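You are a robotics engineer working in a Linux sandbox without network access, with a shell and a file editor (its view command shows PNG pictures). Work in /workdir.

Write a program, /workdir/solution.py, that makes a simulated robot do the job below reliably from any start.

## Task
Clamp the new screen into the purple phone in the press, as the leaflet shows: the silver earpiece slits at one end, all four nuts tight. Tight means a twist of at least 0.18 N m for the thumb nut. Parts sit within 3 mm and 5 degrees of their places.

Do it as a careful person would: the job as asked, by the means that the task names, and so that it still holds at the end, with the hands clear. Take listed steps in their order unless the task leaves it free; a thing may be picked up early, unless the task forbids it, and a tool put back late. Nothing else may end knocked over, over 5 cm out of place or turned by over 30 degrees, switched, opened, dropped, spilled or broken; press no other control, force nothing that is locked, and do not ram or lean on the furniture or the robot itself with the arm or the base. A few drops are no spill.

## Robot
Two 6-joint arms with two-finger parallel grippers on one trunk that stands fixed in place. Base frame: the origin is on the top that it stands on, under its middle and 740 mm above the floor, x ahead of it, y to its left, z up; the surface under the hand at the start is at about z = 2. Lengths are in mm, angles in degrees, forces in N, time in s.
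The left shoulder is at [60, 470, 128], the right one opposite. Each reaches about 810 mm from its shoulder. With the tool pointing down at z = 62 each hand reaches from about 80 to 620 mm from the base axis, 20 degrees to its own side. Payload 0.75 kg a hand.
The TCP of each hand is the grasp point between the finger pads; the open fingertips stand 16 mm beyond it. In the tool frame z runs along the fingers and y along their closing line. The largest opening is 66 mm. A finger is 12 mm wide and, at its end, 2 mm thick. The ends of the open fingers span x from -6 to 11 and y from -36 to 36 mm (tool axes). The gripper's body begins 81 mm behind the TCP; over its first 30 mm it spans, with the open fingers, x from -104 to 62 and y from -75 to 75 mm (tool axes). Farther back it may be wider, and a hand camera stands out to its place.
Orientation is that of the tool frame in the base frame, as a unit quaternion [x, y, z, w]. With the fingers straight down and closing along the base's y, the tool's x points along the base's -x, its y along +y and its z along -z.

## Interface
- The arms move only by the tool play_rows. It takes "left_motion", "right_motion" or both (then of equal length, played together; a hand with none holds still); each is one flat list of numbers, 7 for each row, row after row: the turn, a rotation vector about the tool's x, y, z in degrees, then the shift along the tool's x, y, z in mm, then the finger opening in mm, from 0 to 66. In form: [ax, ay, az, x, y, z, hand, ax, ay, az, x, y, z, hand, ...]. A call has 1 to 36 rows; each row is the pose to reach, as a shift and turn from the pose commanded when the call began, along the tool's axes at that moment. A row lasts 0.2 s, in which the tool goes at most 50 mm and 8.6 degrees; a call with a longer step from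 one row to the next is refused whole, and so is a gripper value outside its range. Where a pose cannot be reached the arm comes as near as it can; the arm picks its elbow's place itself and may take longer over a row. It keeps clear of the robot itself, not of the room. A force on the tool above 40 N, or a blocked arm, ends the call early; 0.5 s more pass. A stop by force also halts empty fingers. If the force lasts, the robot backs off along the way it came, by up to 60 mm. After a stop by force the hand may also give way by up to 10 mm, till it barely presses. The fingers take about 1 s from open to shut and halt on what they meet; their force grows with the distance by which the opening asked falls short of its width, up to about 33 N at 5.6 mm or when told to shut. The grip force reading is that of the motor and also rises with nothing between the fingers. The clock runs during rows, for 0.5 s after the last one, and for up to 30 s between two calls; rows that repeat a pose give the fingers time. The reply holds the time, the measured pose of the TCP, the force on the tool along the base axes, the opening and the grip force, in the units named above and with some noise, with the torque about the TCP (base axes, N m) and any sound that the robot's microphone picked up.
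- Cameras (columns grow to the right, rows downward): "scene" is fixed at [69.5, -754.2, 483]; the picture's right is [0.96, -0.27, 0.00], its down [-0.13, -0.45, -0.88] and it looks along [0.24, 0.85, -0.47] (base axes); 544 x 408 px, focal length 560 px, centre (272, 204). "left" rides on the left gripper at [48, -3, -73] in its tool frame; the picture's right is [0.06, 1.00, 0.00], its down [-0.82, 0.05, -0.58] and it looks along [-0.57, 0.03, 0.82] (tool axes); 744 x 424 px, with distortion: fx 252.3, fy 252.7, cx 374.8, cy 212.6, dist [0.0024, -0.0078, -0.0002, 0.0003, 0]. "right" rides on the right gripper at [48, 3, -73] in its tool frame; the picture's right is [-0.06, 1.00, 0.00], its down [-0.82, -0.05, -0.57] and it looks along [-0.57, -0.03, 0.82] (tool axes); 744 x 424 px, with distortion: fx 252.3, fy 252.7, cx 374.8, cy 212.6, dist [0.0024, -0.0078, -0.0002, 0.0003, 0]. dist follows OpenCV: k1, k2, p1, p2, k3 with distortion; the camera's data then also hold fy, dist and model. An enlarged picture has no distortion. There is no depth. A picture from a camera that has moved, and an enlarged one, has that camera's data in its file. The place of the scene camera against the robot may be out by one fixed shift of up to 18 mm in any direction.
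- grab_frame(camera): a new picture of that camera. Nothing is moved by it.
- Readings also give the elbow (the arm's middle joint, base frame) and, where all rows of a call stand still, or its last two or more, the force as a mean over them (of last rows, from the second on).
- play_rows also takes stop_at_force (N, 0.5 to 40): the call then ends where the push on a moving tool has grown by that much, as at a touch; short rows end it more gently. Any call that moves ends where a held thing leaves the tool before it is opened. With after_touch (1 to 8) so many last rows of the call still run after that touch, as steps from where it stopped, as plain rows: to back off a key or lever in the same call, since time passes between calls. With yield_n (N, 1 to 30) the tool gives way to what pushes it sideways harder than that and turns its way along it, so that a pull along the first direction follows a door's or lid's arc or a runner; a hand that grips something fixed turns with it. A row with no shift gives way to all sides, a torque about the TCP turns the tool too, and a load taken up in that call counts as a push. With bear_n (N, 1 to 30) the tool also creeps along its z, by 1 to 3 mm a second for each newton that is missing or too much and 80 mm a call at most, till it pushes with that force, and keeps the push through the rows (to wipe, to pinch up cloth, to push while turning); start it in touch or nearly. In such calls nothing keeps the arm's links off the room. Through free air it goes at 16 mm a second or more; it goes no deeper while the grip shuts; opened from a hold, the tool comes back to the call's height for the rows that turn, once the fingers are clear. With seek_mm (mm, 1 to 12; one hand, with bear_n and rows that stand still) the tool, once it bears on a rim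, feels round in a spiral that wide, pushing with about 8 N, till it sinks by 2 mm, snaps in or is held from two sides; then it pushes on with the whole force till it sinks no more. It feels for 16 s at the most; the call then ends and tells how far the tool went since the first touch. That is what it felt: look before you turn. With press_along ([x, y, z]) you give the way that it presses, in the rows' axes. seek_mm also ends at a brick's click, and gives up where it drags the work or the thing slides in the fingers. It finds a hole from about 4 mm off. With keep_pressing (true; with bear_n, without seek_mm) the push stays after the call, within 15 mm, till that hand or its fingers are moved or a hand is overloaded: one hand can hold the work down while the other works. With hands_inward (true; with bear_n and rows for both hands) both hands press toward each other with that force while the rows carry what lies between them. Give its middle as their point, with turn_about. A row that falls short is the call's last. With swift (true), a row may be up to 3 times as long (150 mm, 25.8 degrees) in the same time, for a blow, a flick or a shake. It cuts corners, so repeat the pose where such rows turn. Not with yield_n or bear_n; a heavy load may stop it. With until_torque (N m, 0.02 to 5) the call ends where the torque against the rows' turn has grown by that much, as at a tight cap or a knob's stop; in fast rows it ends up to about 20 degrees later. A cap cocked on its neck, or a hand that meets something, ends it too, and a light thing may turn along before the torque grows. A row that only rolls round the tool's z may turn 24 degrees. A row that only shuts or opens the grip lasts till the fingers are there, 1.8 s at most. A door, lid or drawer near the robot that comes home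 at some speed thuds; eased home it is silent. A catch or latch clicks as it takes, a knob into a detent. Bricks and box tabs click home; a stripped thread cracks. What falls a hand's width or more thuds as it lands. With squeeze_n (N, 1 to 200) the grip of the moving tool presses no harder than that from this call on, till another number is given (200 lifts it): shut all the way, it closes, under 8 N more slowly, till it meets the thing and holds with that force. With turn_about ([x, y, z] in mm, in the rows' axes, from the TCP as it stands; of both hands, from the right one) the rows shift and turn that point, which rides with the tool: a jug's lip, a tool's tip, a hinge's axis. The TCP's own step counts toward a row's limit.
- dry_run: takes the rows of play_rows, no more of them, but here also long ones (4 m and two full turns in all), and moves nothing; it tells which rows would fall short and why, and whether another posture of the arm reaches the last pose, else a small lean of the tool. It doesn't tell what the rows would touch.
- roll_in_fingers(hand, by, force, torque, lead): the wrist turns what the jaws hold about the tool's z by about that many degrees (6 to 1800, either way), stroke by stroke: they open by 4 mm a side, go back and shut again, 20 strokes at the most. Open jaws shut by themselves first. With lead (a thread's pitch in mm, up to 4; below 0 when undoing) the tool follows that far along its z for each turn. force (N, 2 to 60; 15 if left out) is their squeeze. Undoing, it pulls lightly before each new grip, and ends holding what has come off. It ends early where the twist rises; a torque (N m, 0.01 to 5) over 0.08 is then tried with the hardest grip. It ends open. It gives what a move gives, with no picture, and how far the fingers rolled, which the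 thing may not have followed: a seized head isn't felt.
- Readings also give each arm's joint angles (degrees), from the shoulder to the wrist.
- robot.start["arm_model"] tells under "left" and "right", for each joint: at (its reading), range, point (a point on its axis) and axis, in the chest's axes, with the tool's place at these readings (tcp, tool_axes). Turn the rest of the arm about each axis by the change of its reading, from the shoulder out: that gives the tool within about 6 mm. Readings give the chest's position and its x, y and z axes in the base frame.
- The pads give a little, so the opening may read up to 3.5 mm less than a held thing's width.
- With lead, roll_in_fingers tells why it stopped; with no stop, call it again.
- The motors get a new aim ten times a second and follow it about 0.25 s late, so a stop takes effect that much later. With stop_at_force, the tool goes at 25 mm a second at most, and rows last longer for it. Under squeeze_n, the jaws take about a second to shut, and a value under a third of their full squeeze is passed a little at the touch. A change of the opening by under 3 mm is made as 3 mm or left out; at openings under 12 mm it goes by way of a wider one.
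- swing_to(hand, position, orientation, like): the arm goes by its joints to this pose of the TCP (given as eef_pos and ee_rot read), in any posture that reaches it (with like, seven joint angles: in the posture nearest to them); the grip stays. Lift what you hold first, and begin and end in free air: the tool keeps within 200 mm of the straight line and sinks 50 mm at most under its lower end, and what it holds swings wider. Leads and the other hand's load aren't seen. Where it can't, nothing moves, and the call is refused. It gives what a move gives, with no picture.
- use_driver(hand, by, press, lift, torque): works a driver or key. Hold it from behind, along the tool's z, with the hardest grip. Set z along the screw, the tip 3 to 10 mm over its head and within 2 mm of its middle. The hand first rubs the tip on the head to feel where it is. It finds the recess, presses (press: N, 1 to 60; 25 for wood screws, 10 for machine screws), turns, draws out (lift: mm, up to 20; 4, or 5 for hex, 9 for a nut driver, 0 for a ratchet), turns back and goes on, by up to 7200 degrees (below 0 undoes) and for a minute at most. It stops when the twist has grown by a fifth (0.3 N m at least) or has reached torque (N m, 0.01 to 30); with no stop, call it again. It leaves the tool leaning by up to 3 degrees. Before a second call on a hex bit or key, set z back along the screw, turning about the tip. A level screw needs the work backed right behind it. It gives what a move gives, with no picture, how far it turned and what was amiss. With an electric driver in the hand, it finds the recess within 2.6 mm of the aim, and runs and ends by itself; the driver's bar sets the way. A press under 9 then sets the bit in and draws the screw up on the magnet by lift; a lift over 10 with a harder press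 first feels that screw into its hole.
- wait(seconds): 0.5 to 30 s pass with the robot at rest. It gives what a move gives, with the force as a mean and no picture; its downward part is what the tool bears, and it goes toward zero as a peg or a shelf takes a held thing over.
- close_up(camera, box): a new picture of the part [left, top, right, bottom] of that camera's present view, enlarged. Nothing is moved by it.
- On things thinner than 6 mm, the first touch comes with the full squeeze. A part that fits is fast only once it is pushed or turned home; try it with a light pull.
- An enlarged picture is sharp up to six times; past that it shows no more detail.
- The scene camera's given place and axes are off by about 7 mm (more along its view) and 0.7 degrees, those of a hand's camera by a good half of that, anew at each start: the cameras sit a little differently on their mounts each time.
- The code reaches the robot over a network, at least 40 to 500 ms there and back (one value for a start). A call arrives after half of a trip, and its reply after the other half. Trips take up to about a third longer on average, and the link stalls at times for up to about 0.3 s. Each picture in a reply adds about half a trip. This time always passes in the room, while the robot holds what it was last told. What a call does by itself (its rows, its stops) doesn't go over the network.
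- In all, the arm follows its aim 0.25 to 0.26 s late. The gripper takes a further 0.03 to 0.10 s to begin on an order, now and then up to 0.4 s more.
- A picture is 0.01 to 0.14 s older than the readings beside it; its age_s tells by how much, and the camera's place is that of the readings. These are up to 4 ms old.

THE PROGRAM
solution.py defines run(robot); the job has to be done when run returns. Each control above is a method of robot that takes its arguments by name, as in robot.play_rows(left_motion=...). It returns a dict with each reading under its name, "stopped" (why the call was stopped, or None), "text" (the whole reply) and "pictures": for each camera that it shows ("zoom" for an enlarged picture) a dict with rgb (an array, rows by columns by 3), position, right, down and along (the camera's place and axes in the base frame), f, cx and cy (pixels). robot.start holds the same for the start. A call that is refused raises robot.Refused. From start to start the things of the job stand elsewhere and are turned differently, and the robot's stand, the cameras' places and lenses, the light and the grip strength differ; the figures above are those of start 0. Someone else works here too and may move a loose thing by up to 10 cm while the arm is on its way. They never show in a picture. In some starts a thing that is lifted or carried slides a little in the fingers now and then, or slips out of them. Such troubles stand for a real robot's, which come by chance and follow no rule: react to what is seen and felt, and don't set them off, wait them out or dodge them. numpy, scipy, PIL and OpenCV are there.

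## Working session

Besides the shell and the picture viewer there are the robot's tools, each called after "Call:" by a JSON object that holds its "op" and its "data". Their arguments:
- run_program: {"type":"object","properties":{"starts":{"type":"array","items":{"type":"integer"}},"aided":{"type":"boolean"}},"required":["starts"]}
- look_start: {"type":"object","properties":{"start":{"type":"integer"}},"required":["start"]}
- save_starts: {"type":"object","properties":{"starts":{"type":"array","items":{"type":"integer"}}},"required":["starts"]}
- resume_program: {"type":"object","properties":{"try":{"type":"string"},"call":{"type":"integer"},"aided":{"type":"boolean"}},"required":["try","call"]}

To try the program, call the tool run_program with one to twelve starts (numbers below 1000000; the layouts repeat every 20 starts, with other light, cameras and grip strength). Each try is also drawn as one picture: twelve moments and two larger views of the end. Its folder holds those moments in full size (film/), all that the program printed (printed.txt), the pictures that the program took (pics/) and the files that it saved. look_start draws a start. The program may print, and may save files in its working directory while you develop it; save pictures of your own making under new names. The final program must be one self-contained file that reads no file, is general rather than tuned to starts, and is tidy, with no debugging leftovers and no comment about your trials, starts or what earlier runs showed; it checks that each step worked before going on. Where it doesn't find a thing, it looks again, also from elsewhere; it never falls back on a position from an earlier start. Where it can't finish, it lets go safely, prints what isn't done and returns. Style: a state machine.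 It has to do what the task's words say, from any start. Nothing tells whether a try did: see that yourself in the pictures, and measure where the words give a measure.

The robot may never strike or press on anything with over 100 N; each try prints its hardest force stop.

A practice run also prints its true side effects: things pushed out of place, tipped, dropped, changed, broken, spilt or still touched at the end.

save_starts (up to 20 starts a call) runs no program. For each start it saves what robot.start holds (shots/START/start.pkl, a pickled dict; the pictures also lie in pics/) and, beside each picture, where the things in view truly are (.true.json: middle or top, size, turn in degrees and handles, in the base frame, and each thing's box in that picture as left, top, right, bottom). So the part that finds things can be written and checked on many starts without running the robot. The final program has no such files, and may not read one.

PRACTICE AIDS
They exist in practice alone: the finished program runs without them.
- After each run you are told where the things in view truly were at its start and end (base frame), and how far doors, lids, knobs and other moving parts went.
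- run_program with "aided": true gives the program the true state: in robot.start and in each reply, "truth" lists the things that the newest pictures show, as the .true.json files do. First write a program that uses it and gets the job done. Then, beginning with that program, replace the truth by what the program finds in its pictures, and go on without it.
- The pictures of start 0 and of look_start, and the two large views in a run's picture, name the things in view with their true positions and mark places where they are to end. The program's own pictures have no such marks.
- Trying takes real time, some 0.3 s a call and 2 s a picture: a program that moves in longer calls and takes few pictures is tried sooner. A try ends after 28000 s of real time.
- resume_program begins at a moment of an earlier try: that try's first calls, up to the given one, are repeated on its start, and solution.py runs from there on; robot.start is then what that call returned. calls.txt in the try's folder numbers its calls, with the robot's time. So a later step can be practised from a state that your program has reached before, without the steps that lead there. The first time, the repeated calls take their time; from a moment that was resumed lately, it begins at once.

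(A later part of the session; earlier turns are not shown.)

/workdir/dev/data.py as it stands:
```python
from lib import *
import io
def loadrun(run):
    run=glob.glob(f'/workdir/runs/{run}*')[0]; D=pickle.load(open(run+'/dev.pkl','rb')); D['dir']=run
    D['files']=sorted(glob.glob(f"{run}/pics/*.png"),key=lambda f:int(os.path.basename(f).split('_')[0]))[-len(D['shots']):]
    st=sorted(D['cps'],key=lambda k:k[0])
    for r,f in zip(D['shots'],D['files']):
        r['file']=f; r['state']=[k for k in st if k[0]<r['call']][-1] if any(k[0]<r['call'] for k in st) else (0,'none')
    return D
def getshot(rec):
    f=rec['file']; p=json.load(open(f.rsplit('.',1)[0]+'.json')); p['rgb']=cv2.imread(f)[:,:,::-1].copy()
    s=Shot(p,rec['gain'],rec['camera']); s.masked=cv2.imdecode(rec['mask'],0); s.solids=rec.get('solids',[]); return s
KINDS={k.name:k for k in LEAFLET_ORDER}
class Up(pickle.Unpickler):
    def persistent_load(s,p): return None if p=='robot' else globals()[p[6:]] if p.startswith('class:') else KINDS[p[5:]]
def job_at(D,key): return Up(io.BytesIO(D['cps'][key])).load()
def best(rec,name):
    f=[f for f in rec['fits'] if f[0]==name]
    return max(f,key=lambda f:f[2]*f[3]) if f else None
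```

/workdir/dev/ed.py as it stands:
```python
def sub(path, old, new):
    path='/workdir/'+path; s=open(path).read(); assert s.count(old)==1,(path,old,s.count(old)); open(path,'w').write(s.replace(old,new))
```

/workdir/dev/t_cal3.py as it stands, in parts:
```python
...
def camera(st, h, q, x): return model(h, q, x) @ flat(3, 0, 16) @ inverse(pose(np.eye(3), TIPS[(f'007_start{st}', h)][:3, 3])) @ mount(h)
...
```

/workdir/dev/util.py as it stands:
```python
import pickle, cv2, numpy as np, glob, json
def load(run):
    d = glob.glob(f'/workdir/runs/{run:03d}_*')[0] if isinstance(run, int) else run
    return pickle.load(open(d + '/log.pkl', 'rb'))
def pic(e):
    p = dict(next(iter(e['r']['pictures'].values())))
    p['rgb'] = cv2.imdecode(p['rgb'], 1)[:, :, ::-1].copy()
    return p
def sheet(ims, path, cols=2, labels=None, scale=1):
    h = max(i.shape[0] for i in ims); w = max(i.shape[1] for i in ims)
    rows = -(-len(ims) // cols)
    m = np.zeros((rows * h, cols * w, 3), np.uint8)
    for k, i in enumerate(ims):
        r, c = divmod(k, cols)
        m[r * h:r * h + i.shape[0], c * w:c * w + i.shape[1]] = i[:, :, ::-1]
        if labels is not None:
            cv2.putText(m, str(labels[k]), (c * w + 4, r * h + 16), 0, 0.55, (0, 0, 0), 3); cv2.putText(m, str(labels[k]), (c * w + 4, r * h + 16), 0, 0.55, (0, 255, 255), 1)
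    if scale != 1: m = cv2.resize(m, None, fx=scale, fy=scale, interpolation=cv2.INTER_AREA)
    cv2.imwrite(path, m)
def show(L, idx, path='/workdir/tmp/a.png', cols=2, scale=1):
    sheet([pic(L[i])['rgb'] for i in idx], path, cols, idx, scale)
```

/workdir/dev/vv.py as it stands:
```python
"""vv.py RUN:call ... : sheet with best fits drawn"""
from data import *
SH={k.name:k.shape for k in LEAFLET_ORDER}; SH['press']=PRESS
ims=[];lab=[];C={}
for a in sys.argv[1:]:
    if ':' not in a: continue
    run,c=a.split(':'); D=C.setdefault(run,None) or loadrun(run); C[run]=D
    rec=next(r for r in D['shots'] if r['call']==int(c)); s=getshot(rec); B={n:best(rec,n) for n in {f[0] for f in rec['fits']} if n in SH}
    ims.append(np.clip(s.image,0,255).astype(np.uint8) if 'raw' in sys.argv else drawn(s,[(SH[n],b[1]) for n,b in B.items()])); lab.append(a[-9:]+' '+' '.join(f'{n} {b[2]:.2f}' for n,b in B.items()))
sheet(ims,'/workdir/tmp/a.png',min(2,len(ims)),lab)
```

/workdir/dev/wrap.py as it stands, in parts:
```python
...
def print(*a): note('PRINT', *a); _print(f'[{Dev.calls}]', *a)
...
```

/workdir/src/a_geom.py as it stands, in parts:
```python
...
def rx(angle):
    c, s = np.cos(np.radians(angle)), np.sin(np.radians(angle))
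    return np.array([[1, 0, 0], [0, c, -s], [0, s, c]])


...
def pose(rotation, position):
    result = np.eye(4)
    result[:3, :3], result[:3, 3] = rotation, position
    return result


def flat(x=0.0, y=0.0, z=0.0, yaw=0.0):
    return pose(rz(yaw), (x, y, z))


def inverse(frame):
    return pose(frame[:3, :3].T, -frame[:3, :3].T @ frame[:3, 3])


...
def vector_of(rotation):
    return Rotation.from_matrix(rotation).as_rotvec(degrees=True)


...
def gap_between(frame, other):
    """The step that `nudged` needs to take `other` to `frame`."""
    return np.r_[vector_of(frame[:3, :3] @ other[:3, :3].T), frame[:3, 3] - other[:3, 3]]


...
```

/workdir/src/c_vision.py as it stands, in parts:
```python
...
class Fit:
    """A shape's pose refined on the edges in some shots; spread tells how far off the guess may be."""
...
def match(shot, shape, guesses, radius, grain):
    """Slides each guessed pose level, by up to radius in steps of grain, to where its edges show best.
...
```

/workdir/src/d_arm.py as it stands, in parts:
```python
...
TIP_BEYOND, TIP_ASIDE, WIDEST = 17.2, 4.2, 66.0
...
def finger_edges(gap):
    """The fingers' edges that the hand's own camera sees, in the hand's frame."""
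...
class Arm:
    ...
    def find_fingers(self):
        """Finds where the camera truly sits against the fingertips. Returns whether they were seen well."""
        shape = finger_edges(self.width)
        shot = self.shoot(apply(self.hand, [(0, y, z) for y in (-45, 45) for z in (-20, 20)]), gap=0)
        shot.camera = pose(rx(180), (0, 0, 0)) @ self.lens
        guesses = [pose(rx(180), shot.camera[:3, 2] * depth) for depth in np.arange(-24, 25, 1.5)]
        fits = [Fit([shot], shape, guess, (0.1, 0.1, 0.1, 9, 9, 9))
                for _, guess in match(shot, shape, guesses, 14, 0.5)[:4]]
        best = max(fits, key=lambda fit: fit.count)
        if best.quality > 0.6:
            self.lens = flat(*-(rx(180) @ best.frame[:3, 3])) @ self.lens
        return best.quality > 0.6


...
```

View /workdir/tmp/a.png

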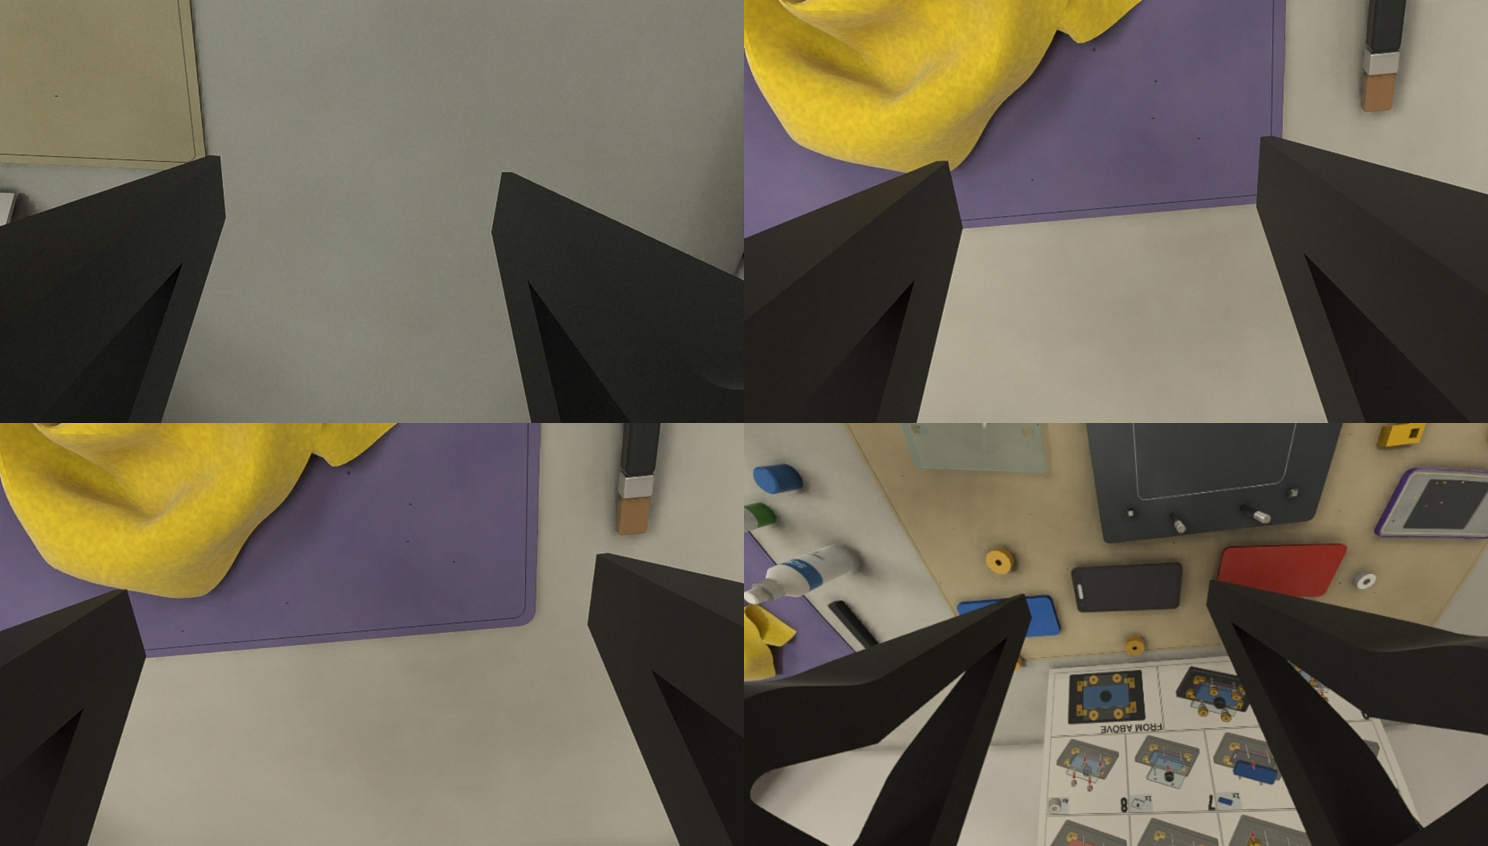

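```bash
cd /workdir/dev && cat lib.py | head -30; cat > t_lens.py <<'E'
from data import *
import sys
for run in sorted(glob.glob('/workdir/runs/032*')+glob.glob('/workdir/runs/029*')+glob.glob('/workdir/runs/026*')):
    D=loadrun(os.path.basename(run)); seen=set()
    for rec in D['shots'][:6]:
        if rec['state'][1]!='prepare' or rec['arm'] in seen: continue
        seen.add(rec['arm'])
        s=getshot(rec); w=[r for c,n,k,r in D['log'] if c==rec['call']-1][0][rec['arm']+'_grip_width']
        b=max(rec['fits'],key=lambda f:f[3]); shape=finger_edges(w)
        f=Fit([s],shape,b[1],(3,3,3,9,9,9),reaches=(16,10,6,4,2,2))
        # given camera in tool frame
        p=json.load(open(f"{run}/pics/000_{rec['arm']}.json")); 
        f2=json.load(open(rec['file'][:-3]+'json')); r=[r for c,n,k,r in D['log'] if c==rec['call']-1][0]
        T=pose(Rotation.from_quat(r[rec['arm']+'_ee_rot']).as_matrix(),r[rec['arm']+'_eef_pos']); C=pose(np.array([f2['right'],f2['down'],f2['along']]).T,f2['position'])
        L=flat(z=-TIP_BEYOND)@inverse(T)@C; L0=pose(rx(180),(0,0,0))@rec['camera']
        print(run[-11:],rec['arm'][0],f'q {b[2]:.2f} -> {f.quality:.2f}',gap_between(f.frame,pose(rx(180),(0,0,0))).round(1),'sd',f.spread[:3].round(2),'given',gap_between(L,L0).round(1), 'f',round(p['f']))
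E
python3 t_lens.py | cut -c1-170
```

```text
import sys, glob, pickle, json, os
for f in sorted(glob.glob('/workdir/src/[a-z]_*.py')): exec(compile(open(f).read(), f, 'exec'))
from util import load, pic, sheet, show
np.set_printoptions(precision=2, suppress=True, linewidth=200)
def cam_read(p): return pose(Rotation.from_matrix(np.c_[p['right'], p['down'], p['along']]).as_matrix(), p['position'])
def drawn(shot, items, scale=1):
    im = np.clip(shot.image, 0, 255).astype(np.uint8).copy()
    im[shot.masked > 0] = (im[shot.masked > 0] * 0.7 + np.array([0, 0, 60])).astype(np.uint8)
    if scale != 1: im = cv2.resize(im, None, fx=scale, fy=scale, interpolation=cv2.INTER_CUBIC)
    for shape, frame in items:
        t = Trace(shot, shape, frame).search(2)
        for u, ok, d in zip(t.pixels, t.found, t.offset):
            u = (u + 0.5) * scale - 0.5
            cv2.circle(im, tuple(int(a) for a in np.round(u * 16)), 20, (0, 255, 0) if ok and abs(d) < 1 else (255, 0, 255) if ok else (0, 120, 255), -1, cv2.LINE_AA, 4)
    return im
from scipy.optimize import least_squares
def bundle(groups, build, par, free, reaches=(8, 4, 2, 2), spread=(1e3,) * 6, verbose=True):
    """groups: list of [frame, shots, extra]; build(par, extra) -> Shape with a constant number of points"""
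    par = dict(par); prior = np.diag(1 / np.array(spread, float) ** 2); g0 = [g[0].copy() for g in groups]
    for reach in reaches:
        data = []; cache = {}
        for g in groups:
            ts = []
            for s in g[1]:
                key = getattr(s, 'g', g[2])
                if key not in cache:
                    sh = build(par, key); dP = []
                    for k in free:
                        p2 = dict(par); p2[k] += 1e-5; s2 = build(p2, key)
                        if len(s2.points) != len(sh.points): p2[k] -= 2e-5; dP.append((sh.points - build(p2, key).points) / 1e-5)
026_start20 l q 0.85 -> 1.00 [ 0.8 -0.3 -0.7 -4.1 -0.  -0.2] sd [0.21 0.2  0.17] given [ 0.  -0.1 -0.1 -0.7  0.6  0.2] f 252
026_start20 r q 1.00 -> 1.00 [-0.4 -0.2  0.4 -3.3 -0.9  0. ] sd [0.2  0.19 0.16] given [ 0.1 -0.1 -0.   0.4 -0.  -0.2] f 252
026_start21 l q 0.91 -> 1.00 [-0.1 -0.4 -0.5 -4.7 -0.4 -6.4] sd [0.17 0.2  0.15] given [-0.  -0.1 -0.1  0.2  0.1  0.1] f 252
026_start21 r q 1.00 -> 1.00 [-0.5  0.1  0.3 -2.7 -0.8 -2.3] sd [0.19 0.2  0.15] given [ 0.  -0.  -0.1 -0.6 -0.7  0.1] f 252
026_start22 l q 1.00 -> 1.00 [-0.  -0.  -0.1  0.4 -2.9 -4.5] sd [0.15 0.19 0.11] given [ 0.  -0.  -0.1  0.2  0.8  0. ] f 252
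026_start22 r q 0.81 -> 1.00 [-0.3  0.1  0.8 -1.1 -3.2 -1.5] sd [0.16 0.18 0.13] given [ 0.1  0.1 -0.  -0.  -0.8 -0. ] f 252
026_start23 l q 1.00 -> 1.00 [ 0.   0.1  0.2  4.2 -0.7 -1.6] sd [0.14 0.18 0.1 ] given [-0.   0.  -0.   0.1  0.7 -0. ] f 252
026_start23 r q 0.99 -> 1.00 [-0.1 -0.3  0.2  0.3  2.2  3.8] sd [0.19 0.19 0.15] given [ 0.1 -0.1  0.   0.3 -0.3 -0.4] f 252
026_start24 l q 0.99 -> 1.00 [ 0.5  0.2 -0.5 -0.1  1.4  4.6] sd [0.21 0.18 0.16] given [-0.2 -0.1 -0.  -0.3 -0.3 -0.1] f 252
026_start24 r q 0.95 -> 1.00 [-0.7  0.2  0.5 -4.2 -2.2  0.1] sd [0.2  0.19 0.17] given [-0.  -0.   0.1 -0.4  0.1 -0.3] f 252
026_start25 l q 0.78 -> 1.00 [ 0.3  0.4 -0.7 -0.9  2.2 -5.2] sd [0.15 0.18 0.12] given [ 0.  -0.  -0.1 -0.  -0.3  0.1] f 252
026_start25 r q 1.00 -> 1.00 [-0.4  0.   0.1 -2.4 -1.2 -4.3] sd [0.16 0.19 0.13] given [ 0.1 -0.1 -0.1 -0.5 -0.4  0.1] f 252
026_start26 l q 0.89 -> 1.00 [ 0.2  0.4 -0.5  2.2  2.4  2.2] sd [0.16 0.18 0.11] given [-0.1 -0.1 -0.1 -1.2  0.4 -0. ] f 252
026_start26 r q 1.00 -> 1.00 [-0.6  0.1  0.5 -6.8  2.  -1.6] sd [0.24 0.21 0.2 ] given [-0.  -0.1  0.  -0.2  0.2  0.1] f 252
026_start27 l q 0.92 -> 0.99 [ 0.7 -0.3 -0.4  1.  -0.5 -1.3] sd [0.15 0.19 0.12] given [-0.  -0.1 -0.   0.2 -0.4  0. ] f 252
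026_start27 r q 0.90 -> 1.00 [-0.3  0.5  0.4  0.9  1.3  5.6] sd [0.19 0.18 0.14] given [ 0.  -0.1  0.1 -0.7 -0.2 -0.2] f 252
026_start28 l q 0.84 -> 1.00 [-0.1 -0.1 -0.5 -4.6 -4.  -3. ] sd [0.2  0.21 0.17] given [-0.1 -0.1 -0.1 -0.7  0.3 -0. ] f 252
026_start28 r q 1.00 -> 1.00 [-0.2 -0.1  0.3 -4.3  2.6 -3.3] sd [0.19 0.2  0.16] given [ 0.  -0.   0.1 -0.1  0.2 -0.1] f 252
026_start29 l q 0.97 -> 1.00 [ 0.5  0.4 -0.1  1.4  1.7 -2.1] sd [0.14 0.18 0.11] given [-0.2  0.   0.  -0.8 -0.6  0. ] f 252
026_start29 r q 1.00 -> 1.00 [-0.5  0.1  0.2  2.  -0.8  7.2] sd [0.19 0.17 0.14] given [-0.1  0.   0.1 -0.8  0.2  0.1] f 252
026_start30 l q 0.95 -> 1.00 [ 0.2 -0.3 -0.4  8.3 -1.6  7. ] sd [0.14 0.17 0.09] given [-0.  -0.  -0.  -0.   0.7  0. ] f 252
026_start30 r q 0.98 -> 1.00 [-0.5  0.1  0.1  3.6 -0.1  1.9] sd [0.14 0.17 0.1 ] given [ 0.1 -0.  -0.   0.  -0.5 -0.2] f 252
026_start31 l q 1.00 -> 1.00 [ 0.5 -0.1 -0.3 -2.3  1.5 -2.4] sd [0.17 0.19 0.14] given [ 0.  -0.1 -0.1 -0.7 -0.1 -0.2] f 252
026_start31 r q 0.99 -> 1.00 [-0.2  0.2  0.3  0.6  4.5  5.7] sd [0.21 0.2  0.16] given [ 0.  -0.  -0.  -0.4 -0.1 -0.3] f 252
029_start32 l q 1.00 -> 1.00 [ 0.1  0.3 -0.2 -4.8 -3.6  3.1] sd [0.26 0.21 0.22] given [ 0.   0.  -0.1 -0.6 -0.3  0.1] f 252
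029_start32 r q 1.00 -> 1.00 [-0.3  0.1  0.  -0.1  3.5  0.6] sd [0.17 0.19 0.13] given [ 0.1 -0.  -0.  -0.4  0.3 -0.1] f 252
029_start33 l q 0.85 -> 1.00 [ 0.9  0.3 -0.8 -3.8  1.1  1.2] sd [0.22 0.2  0.18] given [ 0.  -0.1 -0.1 -0.3 -0.3 -0.2] f 252
029_start33 r q 0.89 -> 1.00 [-0.3  0.6  0.3  2.  -1.2  4.2] sd [0.17 0.17 0.12] given [ 0.1 -0.2  0.  -0.7  0.  -0.2] f 252
029_start34 l q 1.00 -> 1.00 [ 0.5  0.1 -0.1 -3.9  0.   1. ] sd [0.22 0.2  0.18] given [-0.1 -0.2 -0.1  0.1  0.6 -0.1] f 252
029_start34 r q 1.00 -> 1.00 [-0.1  0.3  0.1 -7.6 -0.4 -4.8] sd [0.22 0.21 0.19] given [ 0.1 -0.1  0.   0.3 -0.4 -0.4] f 252
029_start36 l q 1.00 -> 1.00 [ 0.3 -0.1 -0.4 -7.8 -0.5 -5.9] sd [0.22 0.21 0.19] given [ 0.1 -0.1 -0.  -1.9  0.6  2. ] f 252
029_start36 r q 0.65 -> 0.99 [0.1 0.4 0.8 6.7 3.9 7.6] sd [0.14 0.19 0.11] given [ 0.  -0.1 -0.   0.4  0.4 -0.4] f 252
029_start37 l q 0.81 -> 1.00 [ 0.2  0.3 -0.7 -2.  -2.1  2.5] sd [0.2  0.19 0.16] given [-0.1 -0.  -0.   0.1 -0.5 -0.2] f 252
029_start37 r q 0.94 -> 1.00 [-0.5  0.6  0.5 -5.6 -4.7  2.7] sd [0.27 0.2  0.22] given [-0.  -0.   0.1 -0.7 -0.3 -0.3] f 252
029_start38 l q 1.00 -> 1.00 [ 0.1  0.2 -0.1  0.3  1.4  1.9] sd [0.16 0.18 0.13] given [-0.   0.1  0.   0.8  0.1  0.1] f 252
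029_start38 r q 1.00 -> 1.00 [-0.1 -0.   0.5  0.8  0.1 -1.4] sd [0.15 0.18 0.11] given [ 0.  -0.   0.1 -0.6 -0.6 -0.3] f 252
032_start35 l q 0.94 -> 1.00 [ 0.7  0.4 -0.4 -5.6  0.2  0.2] sd [0.24 0.2  0.2 ] given [ 0.  -0.1 -0.1  0.3  0.6  0. ] f 252
032_start35 r q 0.96 -> 1.00 [-0.3  0.7  0.2 -8.3  3.  -3.2] sd [0.24 0.22 0.21] given [-0.1 -0.2  0.  -0.2 -0.5  0. ] f 252
032_start39 l q 0.98 -> 1.00 [ 0.4 -0.3 -0.5 -2.7  0.7 -1.9] sd [0.18 0.19 0.14] given [ 0.  -0.1 -0.1 -0.5 -0.8 -0. ] f 252
032_start39 r q 1.00 -> 1.00 [-0.5  0.1  0.4  1.   1.6  1.8] sd [0.16 0.19 0.13] given [ 0.1 -0.1  0.  -0.5  0.2  0. ] f 252
032_start40 l q 1.00 -> 1.00 [ 0.4  0.  -0.5 -5.4 -1.5 -6.6] sd [0.17 0.2  0.15] given [-0.1 -0.1  0.1 -0.2  0.9  0.1] f 252
032_start40 r q 1.00 -> 1.00 [-0.3  0.1  0.3  0.2  0.8  3.9] sd [0.19 0.19 0.14] given [ 0.  -0.1  0.1  0.  -0.3 -0.2] f 252
032_start41 l q 0.81 -> 1.00 [ 0.2  0.2 -0.6 -5.8  1.4 -4.5] sd [0.19 0.21 0.16] given [-0.1  0.  -0.1  0.1  0.3 -0.3] f 252
032_start41 r q 0.95 -> 1.00 [-0.4  0.1  0.4  6.5  2.2  5.9] sd [0.14 0.17 0.1 ] given [ 0.1  0.1 -0.   0.1 -0.3  0. ] f 252
032_start42 l q 1.00 -> 1.00 [ 0.3  0.1 -0.5 -5.3  2.8  0.9] sd [0.23 0.2  0.19] given [-0.  -0.2  0.  -0.7  0.2  0.1] f 252
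032_start42 r q 0.97 -> 1.00 [-0.1  0.1 -0.4  0.6  5.1 -4.2] sd [0.14 0.19 0.11] given [ 0.  -0.3  0.1 -0.  -0.1 -0. ] f 252
032_start43 l q 0.97 -> 0.97 [ 0.2 -0.1 -0.5 -4.6 -2.3  1.1] sd [0.24 0.22 0.2 ] given [ 0.1 -0.1 -0.1 -0.   0.9  0.1] f 252
032_start43 r q 0.57 -> 1.00 [-0.7  0.7 -0.1  1.3 -1.9  2.4] sd [0.16 0.18 0.12] given [ 0.1  0.  -0.  -0.1 -0.1  0. ] f 252
032_start44 l q 0.95 -> 1.00 [ 0.7  0.3 -0.2 -5.4  4.4 -0.3] sd [0.23 0.2  0.19] given [-0.1 -0.1 -0.  -0.9 -0.5 -0.1] f 252
032_start44 r q 1.00 -> 1.00 [-0.2  0.2  0.1 -1.1  5.8 -3.7] sd [0.15 0.2  0.12] given [-0.  -0.3  0.  -1.  -0.   0.2] f 252
032_start45 l q 0.99 -> 1.00 [ 0.3 -0.3 -0.3 -2.1 -0.9 -4.4] sd [0.16 0.19 0.13] given [ 0.  -0.1 -0.1 -0.5 -0.7  0.2] f 252
032_start45 r q 0.81 -> 1.00 [0.1 0.4 0.5 1.5 0.3 0.5] sd [0.15 0.18 0.11] given [ 0.1 -0.  -0.  -0.5  0.5  0.2] f 252
032_start46 l q 1.00 -> 1.00 [ 0.1 -0.3 -0.2 -4.3  2.7 -1.2] sd [0.21 0.2  0.17] given [-0.1 -0.2  0.1  0.3 -0.4 -0.1] f 252
032_start46 r q 0.54 -> 1.00 [0.3 0.5 1.  1.8 0.1 7. ] sd [0.19 0.17 0.14] given [ 0.  -0.   0.  -0.8 -0.2 -0.3] f 252
032_start47 l q 0.90 -> 1.00 [ 0.2  0.2 -0.4  4.3  0.3  5.7] sd [0.15 0.17 0.11] given [ 0.1 -0.2 -0.1  0.5  0.5  0.1] f 252
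032_start47 r q 1.00 -> 1.00 [-0.1  0.2 -0.2 -1.  -0.   1.7] sd [0.19 0.18 0.15] given [ 0.1 -0.1  0.   0.  -0.9 -0.1] f 252
032_start48 l q 1.00 -> 1.00 [ 0.   0.2 -0.3 -3.   2.8  0.6] sd [0.2  0.19 0.16] given [-0.  -0.1 -0.   0.6  0.4  0.1] f 252
032_start48 r q 0.98 -> 1.00 [ 0.2  0.3  0.3  1.5 -0.  -3.4] sd [0.14 0.18 0.11] given [-0.1 -0.2  0.1 -0.3 -0.6  0.2] f 252
032_start49 l q 1.00 -> 1.00 [ 0.3  0.1  0.1 -4.7 -0.7 -4.6] sd [0.19 0.2  0.15] given [ 0.  -0.1 -0.   0.3  0.3 -0.1] f 252
032_start49 r q 0.88 -> 1.00 [-0.1  0.5  0.4  1.4 -0.5  5.8] sd [0.18 0.17 0.13] given [ 0.1 -0.   0.  -0.4 -0.4 -0.4] f 252
```

```bash
cd /workdir/dev && cat > t_lens2.py <<'E'
from data import *
rows={'left':[],'right':[]}
for run in sorted(glob.glob('/workdir/runs/032*')+glob.glob('/workdir/runs/029*')+glob.glob('/workdir/runs/026*')):
    D=loadrun(os.path.basename(run)); seen=set()
    k=[k for k in D['cps'] if k[1]=='survey']
    if not k: continue
    job=job_at(D,k[0])
    for rec in D['shots'][:6]:
        if rec['state'][1]!='prepare' or rec['arm'] in seen: continue
        seen.add(rec['arm'])
        s=getshot(rec); w=[r for c,n,k,r in D['log'] if c==rec['call']-1][0][rec['arm']+'_grip_width']
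        b=max(rec['fits'],key=lambda f:f[3]); shape=finger_edges(w)
        f=Fit([s],shape,b[1],(3,3,3,9,9,9),reaches=(16,10,6,4,2,2))
        corr=inverse(f.frame)@pose(rx(180),(0,0,0))   # lens correction in hand axes
        arm=job.arms[rec['arm']=='right']
        newlens=inverse(f.frame)@rec['camera']
        rows[rec['arm']].append(np.r_[vector_of(corr[:3,:3]),arm.errors[10:13],newlens[:3,3]-arm.lens[:3,3],arm.errors[13:16]])
for n,r in rows.items():
    r=np.array(r); print(n,'mean',r.mean(0),'\n   sd',r.std(0)); print('   corr',[round(np.corrcoef(r[:,i],r[:,i+3])[0,1],2) for i in (0,1,2,6,7,8)])
E
python3 t_lens2.py
```

```text
left mean [-0.31  0.07 -0.37 -0.05 -0.33  0.   -0.11 -0.82 -0.   -0.44  0.13 -0.46] 
   sd [0.26 0.24 0.24 0.26 0.25 0.06 0.31 0.5  0.18 0.22 0.54 0.48]
   corr [np.float64(0.95), np.float64(0.95), np.float64(0.05), np.float64(-0.25), np.float64(0.04), np.float64(0.01)]
right mean [ 0.29  0.21  0.28  0.01 -0.2   0.01 -0.3   0.68 -0.08 -0.44 -0.03 -0.37] 
   sd [0.22 0.24 0.26 0.23 0.26 0.07 0.32 0.41 0.21 0.37 0.46 0.56]
   corr [np.float64(0.94), np.float64(0.94), np.float64(0.27), np.float64(-0.08), np.float64(0.17), np.float64(0.12)]
```

```bash
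cd /workdir/dev && cat > t_lens3.py <<'E'
from data import *
rows={'left':[],'right':[]}
for run in sorted(glob.glob('/workdir/runs/032*')+glob.glob('/workdir/runs/029*')+glob.glob('/workdir/runs/026*')):
    D=loadrun(os.path.basename(run)); seen=set()
    for rec in D['shots'][:6]:
        if rec['state'][1]!='prepare' or rec['arm'] in seen: continue
        seen.add(rec['arm'])
        shot=getshot(rec); w=[r for c,n,k,r in D['log'] if c==rec['call']-1][0][rec['arm']+'_grip_width']
        b=max(rec['fits'],key=lambda f:f[3]); shape=finger_edges(w)
        guesses = [pose(rx(180), shot.camera[:3, 2] * depth) for depth in np.arange(-24, 25, 1.5)]
        fits = [Fit([shot], shape, guess, (0.4, 0.4, 0.4, 9, 9, 9),reaches=(10,6,4,2)) for _, guess in match(shot, shape, guesses, 14, 0.5)[:4]]
        f=max(fits,key=lambda f:f.count)
        rows[rec['arm']].append(np.r_[f.frame[:3,3]-b[1][:3,3],f.quality])
for n,r in rows.items():
    r=np.array(r); print(n,'mean',r.mean(0),'sd',r.std(0),'min q',r[:,3].min(), np.abs(r[:,:3]).max(0))
E
python3 t_lens3.py; cd ..; grep -h "STATE\|PRINT\|locate thumb" runs/032_start48/notes.txt | awk -F'[][ ]' '$2>435 && $2<530' | cut -c1-170 | head -70
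```

```text
left mean [-0.01 -0.01  0.01  1.  ] sd [0.06 0.02 0.04 0.01] min q 0.9746835443037974 [0.12 0.05 0.09]
right mean [-0.03  0.01  0.02  1.  ] sd [0.05 0.06 0.23 0.  ] min q 0.987012987012987 [0.12 0.27 1.06]
[438 772]   locate thumb nut q0.96 n99 [ 418.52 -190.35    2.33] gap [-0.06 -0.06 -0.13 -0.48 -0.24 -0.93] tilt 0.3
[440 774]   locate thumb nut q0.94 n102 [ 417.83 -190.53    2.3 ] gap [ 0.09  0.19  0.18 -0.69 -0.18 -0.03] tilt 0.1
[442 778] STATE grasp
[445 783] PRINT Setback in grasp: the right arm was stopped: stopped in row 6 (right hand): the held thing left the tool; the commanded pose is now the measured one
[445 783] STATE recover
[449 788] STATE seek
[449 788] PRINT The thumb nut is not where it should be.
[452 791]   locate thumb nut q1.00 n108 [ 418.51 -189.41    2.83] gap [ 0.25 -0.33 -6.47  0.73  1.04 -0.17] tilt 0.4
[452 791]   locate thumb nut q1.00 n108 [ 418.4  -189.48    3.3 ] gap [ 0.25 -0.3  -6.45  2.87  2.64 -9.7 ] tilt 0.4
[452 791] STATE choose
[452 791] STATE approach thumb nut right place 3 cost 1.4 lean 0 shift None at [1.5 2.6]
[454 797]   locate thumb nut q0.97 n100 [ 418.75 -189.7     2.3 ] gap [-0.05  0.34  0.12  0.24 -0.29 -0.53] tilt 0.2
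[456 800]   locate thumb nut q1.00 n108 [ 418.81 -189.53    2.18] gap [-0.21 -0.12 -0.21  0.06  0.17 -0.12] tilt 0.1
[457 802] STATE grasp
[461 808] STATE bring
[462 812] STATE align
[463 812]   locate thumb nut q0.90 n71 [291.32  11.19  84.06] gap [ 0.03 -0.03 -6.51 -0.07  0.1  -0.  ] tilt 0.2
[468 817]   locate thumb nut q0.84 n69 [301.27  -2.62  70.35] gap [ 0.   -0.23 -5.46  0.02  0.08 -0.17] tilt 0.4
[469 819] STATE insert
[470 821] STATE release
[471 823] STATE inspect
[473 825]   locate thumb nut q0.92 n99 [300.5   -2.03  64.95] gap [ 0.12  0.7  -8.3  -0.34  0.17 -0.26] tilt 0.4
[474 825] STATE choose
[474 825] STATE approach thumb nut left place 0 cost 2.9 lean 4 shift None at [-1.5  -2.59]
[478 843]   locate thumb nut q0.97 n100 [458.06  84.88   1.88] gap [-0.03  0.12  0.85  1.92 -0.03 -0.45] tilt 0.3
[480 845]   locate thumb nut q0.96 n99 [457.31  85.87   1.68] gap [ 0.27  0.13  0.13 -0.76  0.99 -0.21] tilt 0.4
[482 849] STATE grasp
[485 854] STATE bring
[486 858] PRINT Setback in bring: the left arm was stopped: stopped in row 10 (left hand): the held thing left the tool; the commanded pose is now the measured one
[486 858] STATE recover
[490 863] STATE seek
[490 863] PRINT The thumb nut is not where it should be.
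[493 867]   locate thumb nut q0.24 n26 [344.97 -14.37   0.73] gap [-4.36 -0.09 -9.08  2.43 -4.24 -2.27] tilt 4.4
[493 867]   locate thumb nut q0.23 n23 [338.7   -5.8   13.76] gap [-2.81  2.84  2.87 -1.44 -0.12  0.76] tilt 4.0
[493 867]   locate thumb nut q0.27 n25 [335.28  -2.11  23.4 ] gap [-2.75  4.57  0.84 -2.45 -0.86  0.4 ] tilt 5.3
[493 867]   locate thumb nut q0.31 n28 [332.53   3.1   35.21] gap [-4.14  0.37 -4.83 -2.81 -0.09  2.21] tilt 4.2
[493 867]   locate thumb nut q0.28 n25 [330.43   8.21  43.62] gap [ 0.95  0.48  7.73 -2.51  0.58  0.62] tilt 1.1
[493 867]   locate thumb nut q0.31 n27 [327.67  12.06  52.72] gap [ 1.35  0.51 -1.12 -2.87 -0.01 -0.28] tilt 1.4
[493 867]   locate thumb nut q0.29 n25 [325.28  16.77  61.45] gap [ 5.2   1.02  6.2  -2.86  0.27 -1.55] tilt 5.3
[493 867]   locate thumb nut q0.27 n25 [322.89  21.28  70.5 ] gap [ 7.5   0.55  7.13 -2.85  0.34 -2.5 ] tilt 7.5
[494 867]   locate thumb nut q0.25 n15 [305.06  51.47   3.03] gap [ -0.22   0.19 -12.46 -17.36  10.18   0.03] tilt 0.3
[494 867]   locate thumb nut q0.29 n27 [305.08  53.89  13.24] gap [  0.02  -0.58   0.49 -15.61   9.87   0.24] tilt 0.6
[494 867]   locate thumb nut q0.30 n30 [304.73  60.66  21.6 ] gap [  0.54  -0.19  14.51 -14.23  13.91  -1.4 ] tilt 0.6
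[494 867]   locate thumb nut q0.32 n32 [304.21  62.59  27.85] gap [  2.27  -0.64  14.52 -13.02  13.1   -5.15] tilt 2.4
[494 867]   locate thumb nut q0.26 n27 [303.49  65.05  37.68] gap [  2.28  -0.77  13.12 -12.    12.83  -5.32] tilt 2.4
[494 867]   locate thumb nut q0.25 n27 [302.83  67.19  46.61] gap [  2.32  -0.85  12.4  -10.93  12.24  -6.39] tilt 2.5
[494 867]   locate thumb nut q0.22 n23 [294.95  63.59  64.55] gap [ -1.4   -0.12  -1.65 -17.08   5.91   1.55] tilt 1.4
[494 867]   locate thumb nut q0.22 n25 [292.74  66.48  75.08] gap [  1.4    2.96  -0.6  -17.56   6.07   2.08] tilt 3.3
[497 876]   locate thumb nut q0.19 n13 [313.21  -4.72   3.26] gap [  0.21  -0.32  -6.33 -10.86   1.07   0.26] tilt 0.4
[497 876]   locate thumb nut q0.23 n23 [308.44  -1.21  13.59] gap [ -0.39   1.21  -7.52 -12.96   4.31   0.59] tilt 1.3
[497 876]   locate thumb nut q0.27 n27 [306.54  -1.01  25.26] gap [  0.09   0.7   -7.34 -12.2    4.25   2.26] tilt 0.7
[497 876]   locate thumb nut q0.97 n100 [300.04  -0.79  64.66] gap [  0.29  -0.86  -8.06 -16.03   4.2   31.66] tilt 0.9
[497 876]   locate thumb nut q0.97 n100 [299.97  -0.8   64.99] gap [  0.19  -0.83  -8.11 -13.44   3.92  21.99] tilt 0.9
[497 876]   locate thumb nut q0.97 n100 [299.91  -0.81  65.24] gap [  0.14  -0.82  -8.14 -10.83   3.64  12.24] tilt 0.8
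[497 876]   locate thumb nut q0.97 n100 [299.86  -0.83  65.47] gap [ 0.04 -0.82 -8.33 -8.22  3.36  2.47] tilt 0.8
[497 876]   locate thumb nut q0.96 n99 [299.8   -0.85  65.69] gap [-0.05 -0.8  -8.31 -5.61  3.07 -7.31] tilt 0.8
[498 876]   locate thumb nut q0.19 n12 [307.81  71.03   3.  ] gap [  0.   -0.   12.  -16.8  19.8   0. ] tilt 0.0
[498 876]   locate thumb nut q0.26 n17 [308.74  69.38  10.36] gap [ -3.87   0.87   1.99 -13.19  19.74  -2.64] tilt 4.0
[498 876]   locate thumb nut q0.17 n17 [307.08  69.06  22.23] gap [  0.58   0.04   2.14 -12.16  21.01  -0.77] tilt 0.6
[498 876]   locate thumb nut q0.16 n15 [304.81  64.75  32.66] gap [  0.06   0.14   1.47 -11.75  18.29  -0.34] tilt 0.1
[498 876]   locate thumb nut q0.17 n17 [304.29  65.67  41.43] gap [ 0.81 -2.54 12.94 -9.59 20.8  -1.57] tilt 2.7
[498 876]   locate thumb nut q0.18 n19 [301.4   60.11  52.61] gap [ 0.92 -0.43  2.45 -9.79 16.82 -0.39] tilt 1.0
[498 876]   locate thumb nut q0.19 n20 [299.18  61.42  66.08] gap [ 0.88 -2.66 13.55 -9.33 19.73  3.08] tilt 2.8
[498 876]   locate thumb nut q0.22 n24 [288.17  59.29  77.08] gap [  1.21  -0.66   4.49 -17.66  19.19   4.08] tilt 1.4
[498 876] STATE choose
[498 876] STATE survey
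[503 888]   locate thumb nut q0.25 n19 [292.66 -72.49   3.18] gap [ 8.2  -1.3   1.5  -0.04 -0.84  0.18] tilt 8.3
[503 888]   locate thumb nut q0.35 n32 [289.52 -67.7   13.91] gap [-6.65  0.27 -8.27 -4.28 -8.91  0.91] tilt 6.7
[503 888]   locate thumb nut q0.25 n26 [291.33 -50.17  22.75] gap [ 3.69  3.93 -7.27 -3.57 -4.25 -0.25] tilt 5.4
[503 888]   locate thumb nut q0.37 n38 [293.25 -40.39  34.45] gap [-4.92 -0.42 -6.33 -2.75 -7.33  1.45] tilt 4.9
```

```bash
cd /workdir/dev && python3 - <<'E'
from ed import sub
sub('src/d_arm.py',"fits = [Fit([shot], shape, guess, (0.1, 0.1, 0.1, 9, 9, 9))","fits = [Fit([shot], shape, guess, (0.4, 0.4, 0.4, 9, 9, 9), reaches=(10, 6, 4, 2))")
E
grep -h "STATE\|PRINT\|locate thumb nut q[01].[6-90]\|sink\|wiggle\|BOLT" ../runs/032_start35/notes.txt | awk -F'[][ ]' '$2>480 && $2<580' | cut -c1-150 | head -70; python3 vv.py 032_start48:493 032_start48:497 032_start35:494 032_start35:566 raw
```

```text
[481 850]   locate thumb nut q0.96 n104 [393.55  59.11   2.26] gap [ 0.24  0.09 -0.02  0.1   0.19 -0.16] tilt 0.1
[483 854] STATE grasp
[484 856]   sink z 5.2 miss [-0.1  -0.2  -0.09 -1.09 -0.2   0.78] F [0.5, -1.0, 2.4] w 36.9
[486 860] STATE bring
[487 863] PRINT Setback in bring: the left arm was stopped: stopped in row 7 (left hand): the held thing left the tool; the commanded pose is now the 
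[487 863] STATE recover
[491 868] STATE seek
[491 868] PRINT The thumb nut is not where it should be.
[501 880] STATE choose
[501 880] STATE survey
[507 896]   locate thumb nut q0.63 n71 [360.21  83.84   1.66] gap [ 4.63 -6.99  9.18  1.92  3.02 -1.34] tilt 8.4
[507 896] STATE choose
[507 896] STATE approach thumb nut left place 0 cost 1.5 lean 0 shift None at [-0. -3.]
[509 902] STATE seek
[509 902] PRINT The thumb nut is not where it should be.
[519 914] STATE choose
[519 914] STATE survey
[537 966] STATE choose
[537 966] STATE survey
[543 978]   locate thumb nut q0.63 n74 [356.45  80.98   2.05] gap [-4.39  9.52 -5.76 -2.66  0.07 -0.95] tilt 10.5
[543 978]   locate thumb nut q0.60 n71 [358.33  80.42  10.28] gap [ -3.06   8.2   -8.53  -0.98 -11.49  -2.72] tilt 8.7
[543 978] STATE choose
[543 978] STATE approach thumb nut left place 1 cost 1.5 lean 0 shift None at [-1.5 -2.6]
[545 984]   locate thumb nut q0.95 n103 [402.58 132.24   2.65] gap [-0.2   0.4   0.79  0.98  0.72 -0.74] tilt 0.3
[547 986]   locate thumb nut q0.97 n105 [402.8  131.91   2.33] gap [ 0.14 -0.06  0.02  0.21 -0.33 -0.32] tilt 0.1
[549 991] STATE grasp
[550 993]   sink z 5.2 miss [ 0.23 -0.17  0.21  0.28 -0.92 -1.29] F [-0.1, -0.5, 3.0] w 37.2
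[552 996] STATE bring
[553 1001] STATE align
[554 1001]   locate thumb nut q0.66 n54 [170.76 101.01  79.33] gap [-0.71  0.43  4.77  0.04 -0.07 -0.42] tilt 0.9
[556 1001]   BOLT [0.43 0.17] q0.66 n25
[558 1004]   locate thumb nut q0.69 n56 [162.69 113.71  68.97] gap [ 0.1  -0.02  4.33  0.03 -0.03 -0.08] tilt 0.2
[564 1016] STATE insert
[565 1018]   sink z 64.7 miss [-0.15 -0.23  0.14  1.99 -0.45  4.69] F [1.1, -0.7, 13.5] w 23.4
[566 1021]   wiggle (1.5, 2) moved [-0.38 -0.11  0.1   0.13 -0.31 -0.06] F [0.3, 0.7, 11.6]
[567 1024]   wiggle (2.5, 4) moved [ 0.1   0.03  0.   -0.01 -0.07 -0.01] F [0.5, -0.2, 10.6]
[567 1024] PRINT Setback in insert: the thumb nut does not go in
[567 1024] STATE recover
[569 1027] STATE bring
[570 1030] STATE align
[571 1030]   locate thumb nut q0.91 n74 [168.71  99.88  81.06] gap [ 0.48  0.63  6.04 -0.19  0.23  0.39] tilt 1.2
[573 1030]   BOLT [ 0.51 -0.07] q0.61 n23
[576 1035]   locate thumb nut q0.99 n78 [162.24 114.03  70.73] gap [ 0.06 -0.05  6.85  0.01  0.03  0.04] tilt 0.3Traceback (most recent call last):
  File "/workdir/dev/vv.py", line 8, in <module>
    rec=next(r for r in D['shots'] if r['call']==int(c)); s=getshot(rec); B={n:best(rec,n) for n in {f[0] for f in rec['fits']} if n in SH}
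StopIteration
```

```bash
cd /workdir/dev && python3 -c "
from data import *
D=loadrun('032_start35'); print([r['call'] for r in D['shots'] if 488<r['call']<575])"; python3 vv.py 032_start48:493 032_start48:497 032_start35:507 032_start35:509 032_start35:554 032_start35:558 raw
```

```text
[493, 494, 495, 497, 498, 499, 500, 501, 503, 504, 506, 507, 509, 511, 512, 513, 515, 516, 517, 518, 519, 521, 522, 524, 526, 529, 531, 533, 534, 537, 539, 540, 542, 543, 545, 547, 554, 555, 556, 558, 571, 572, 573]
```

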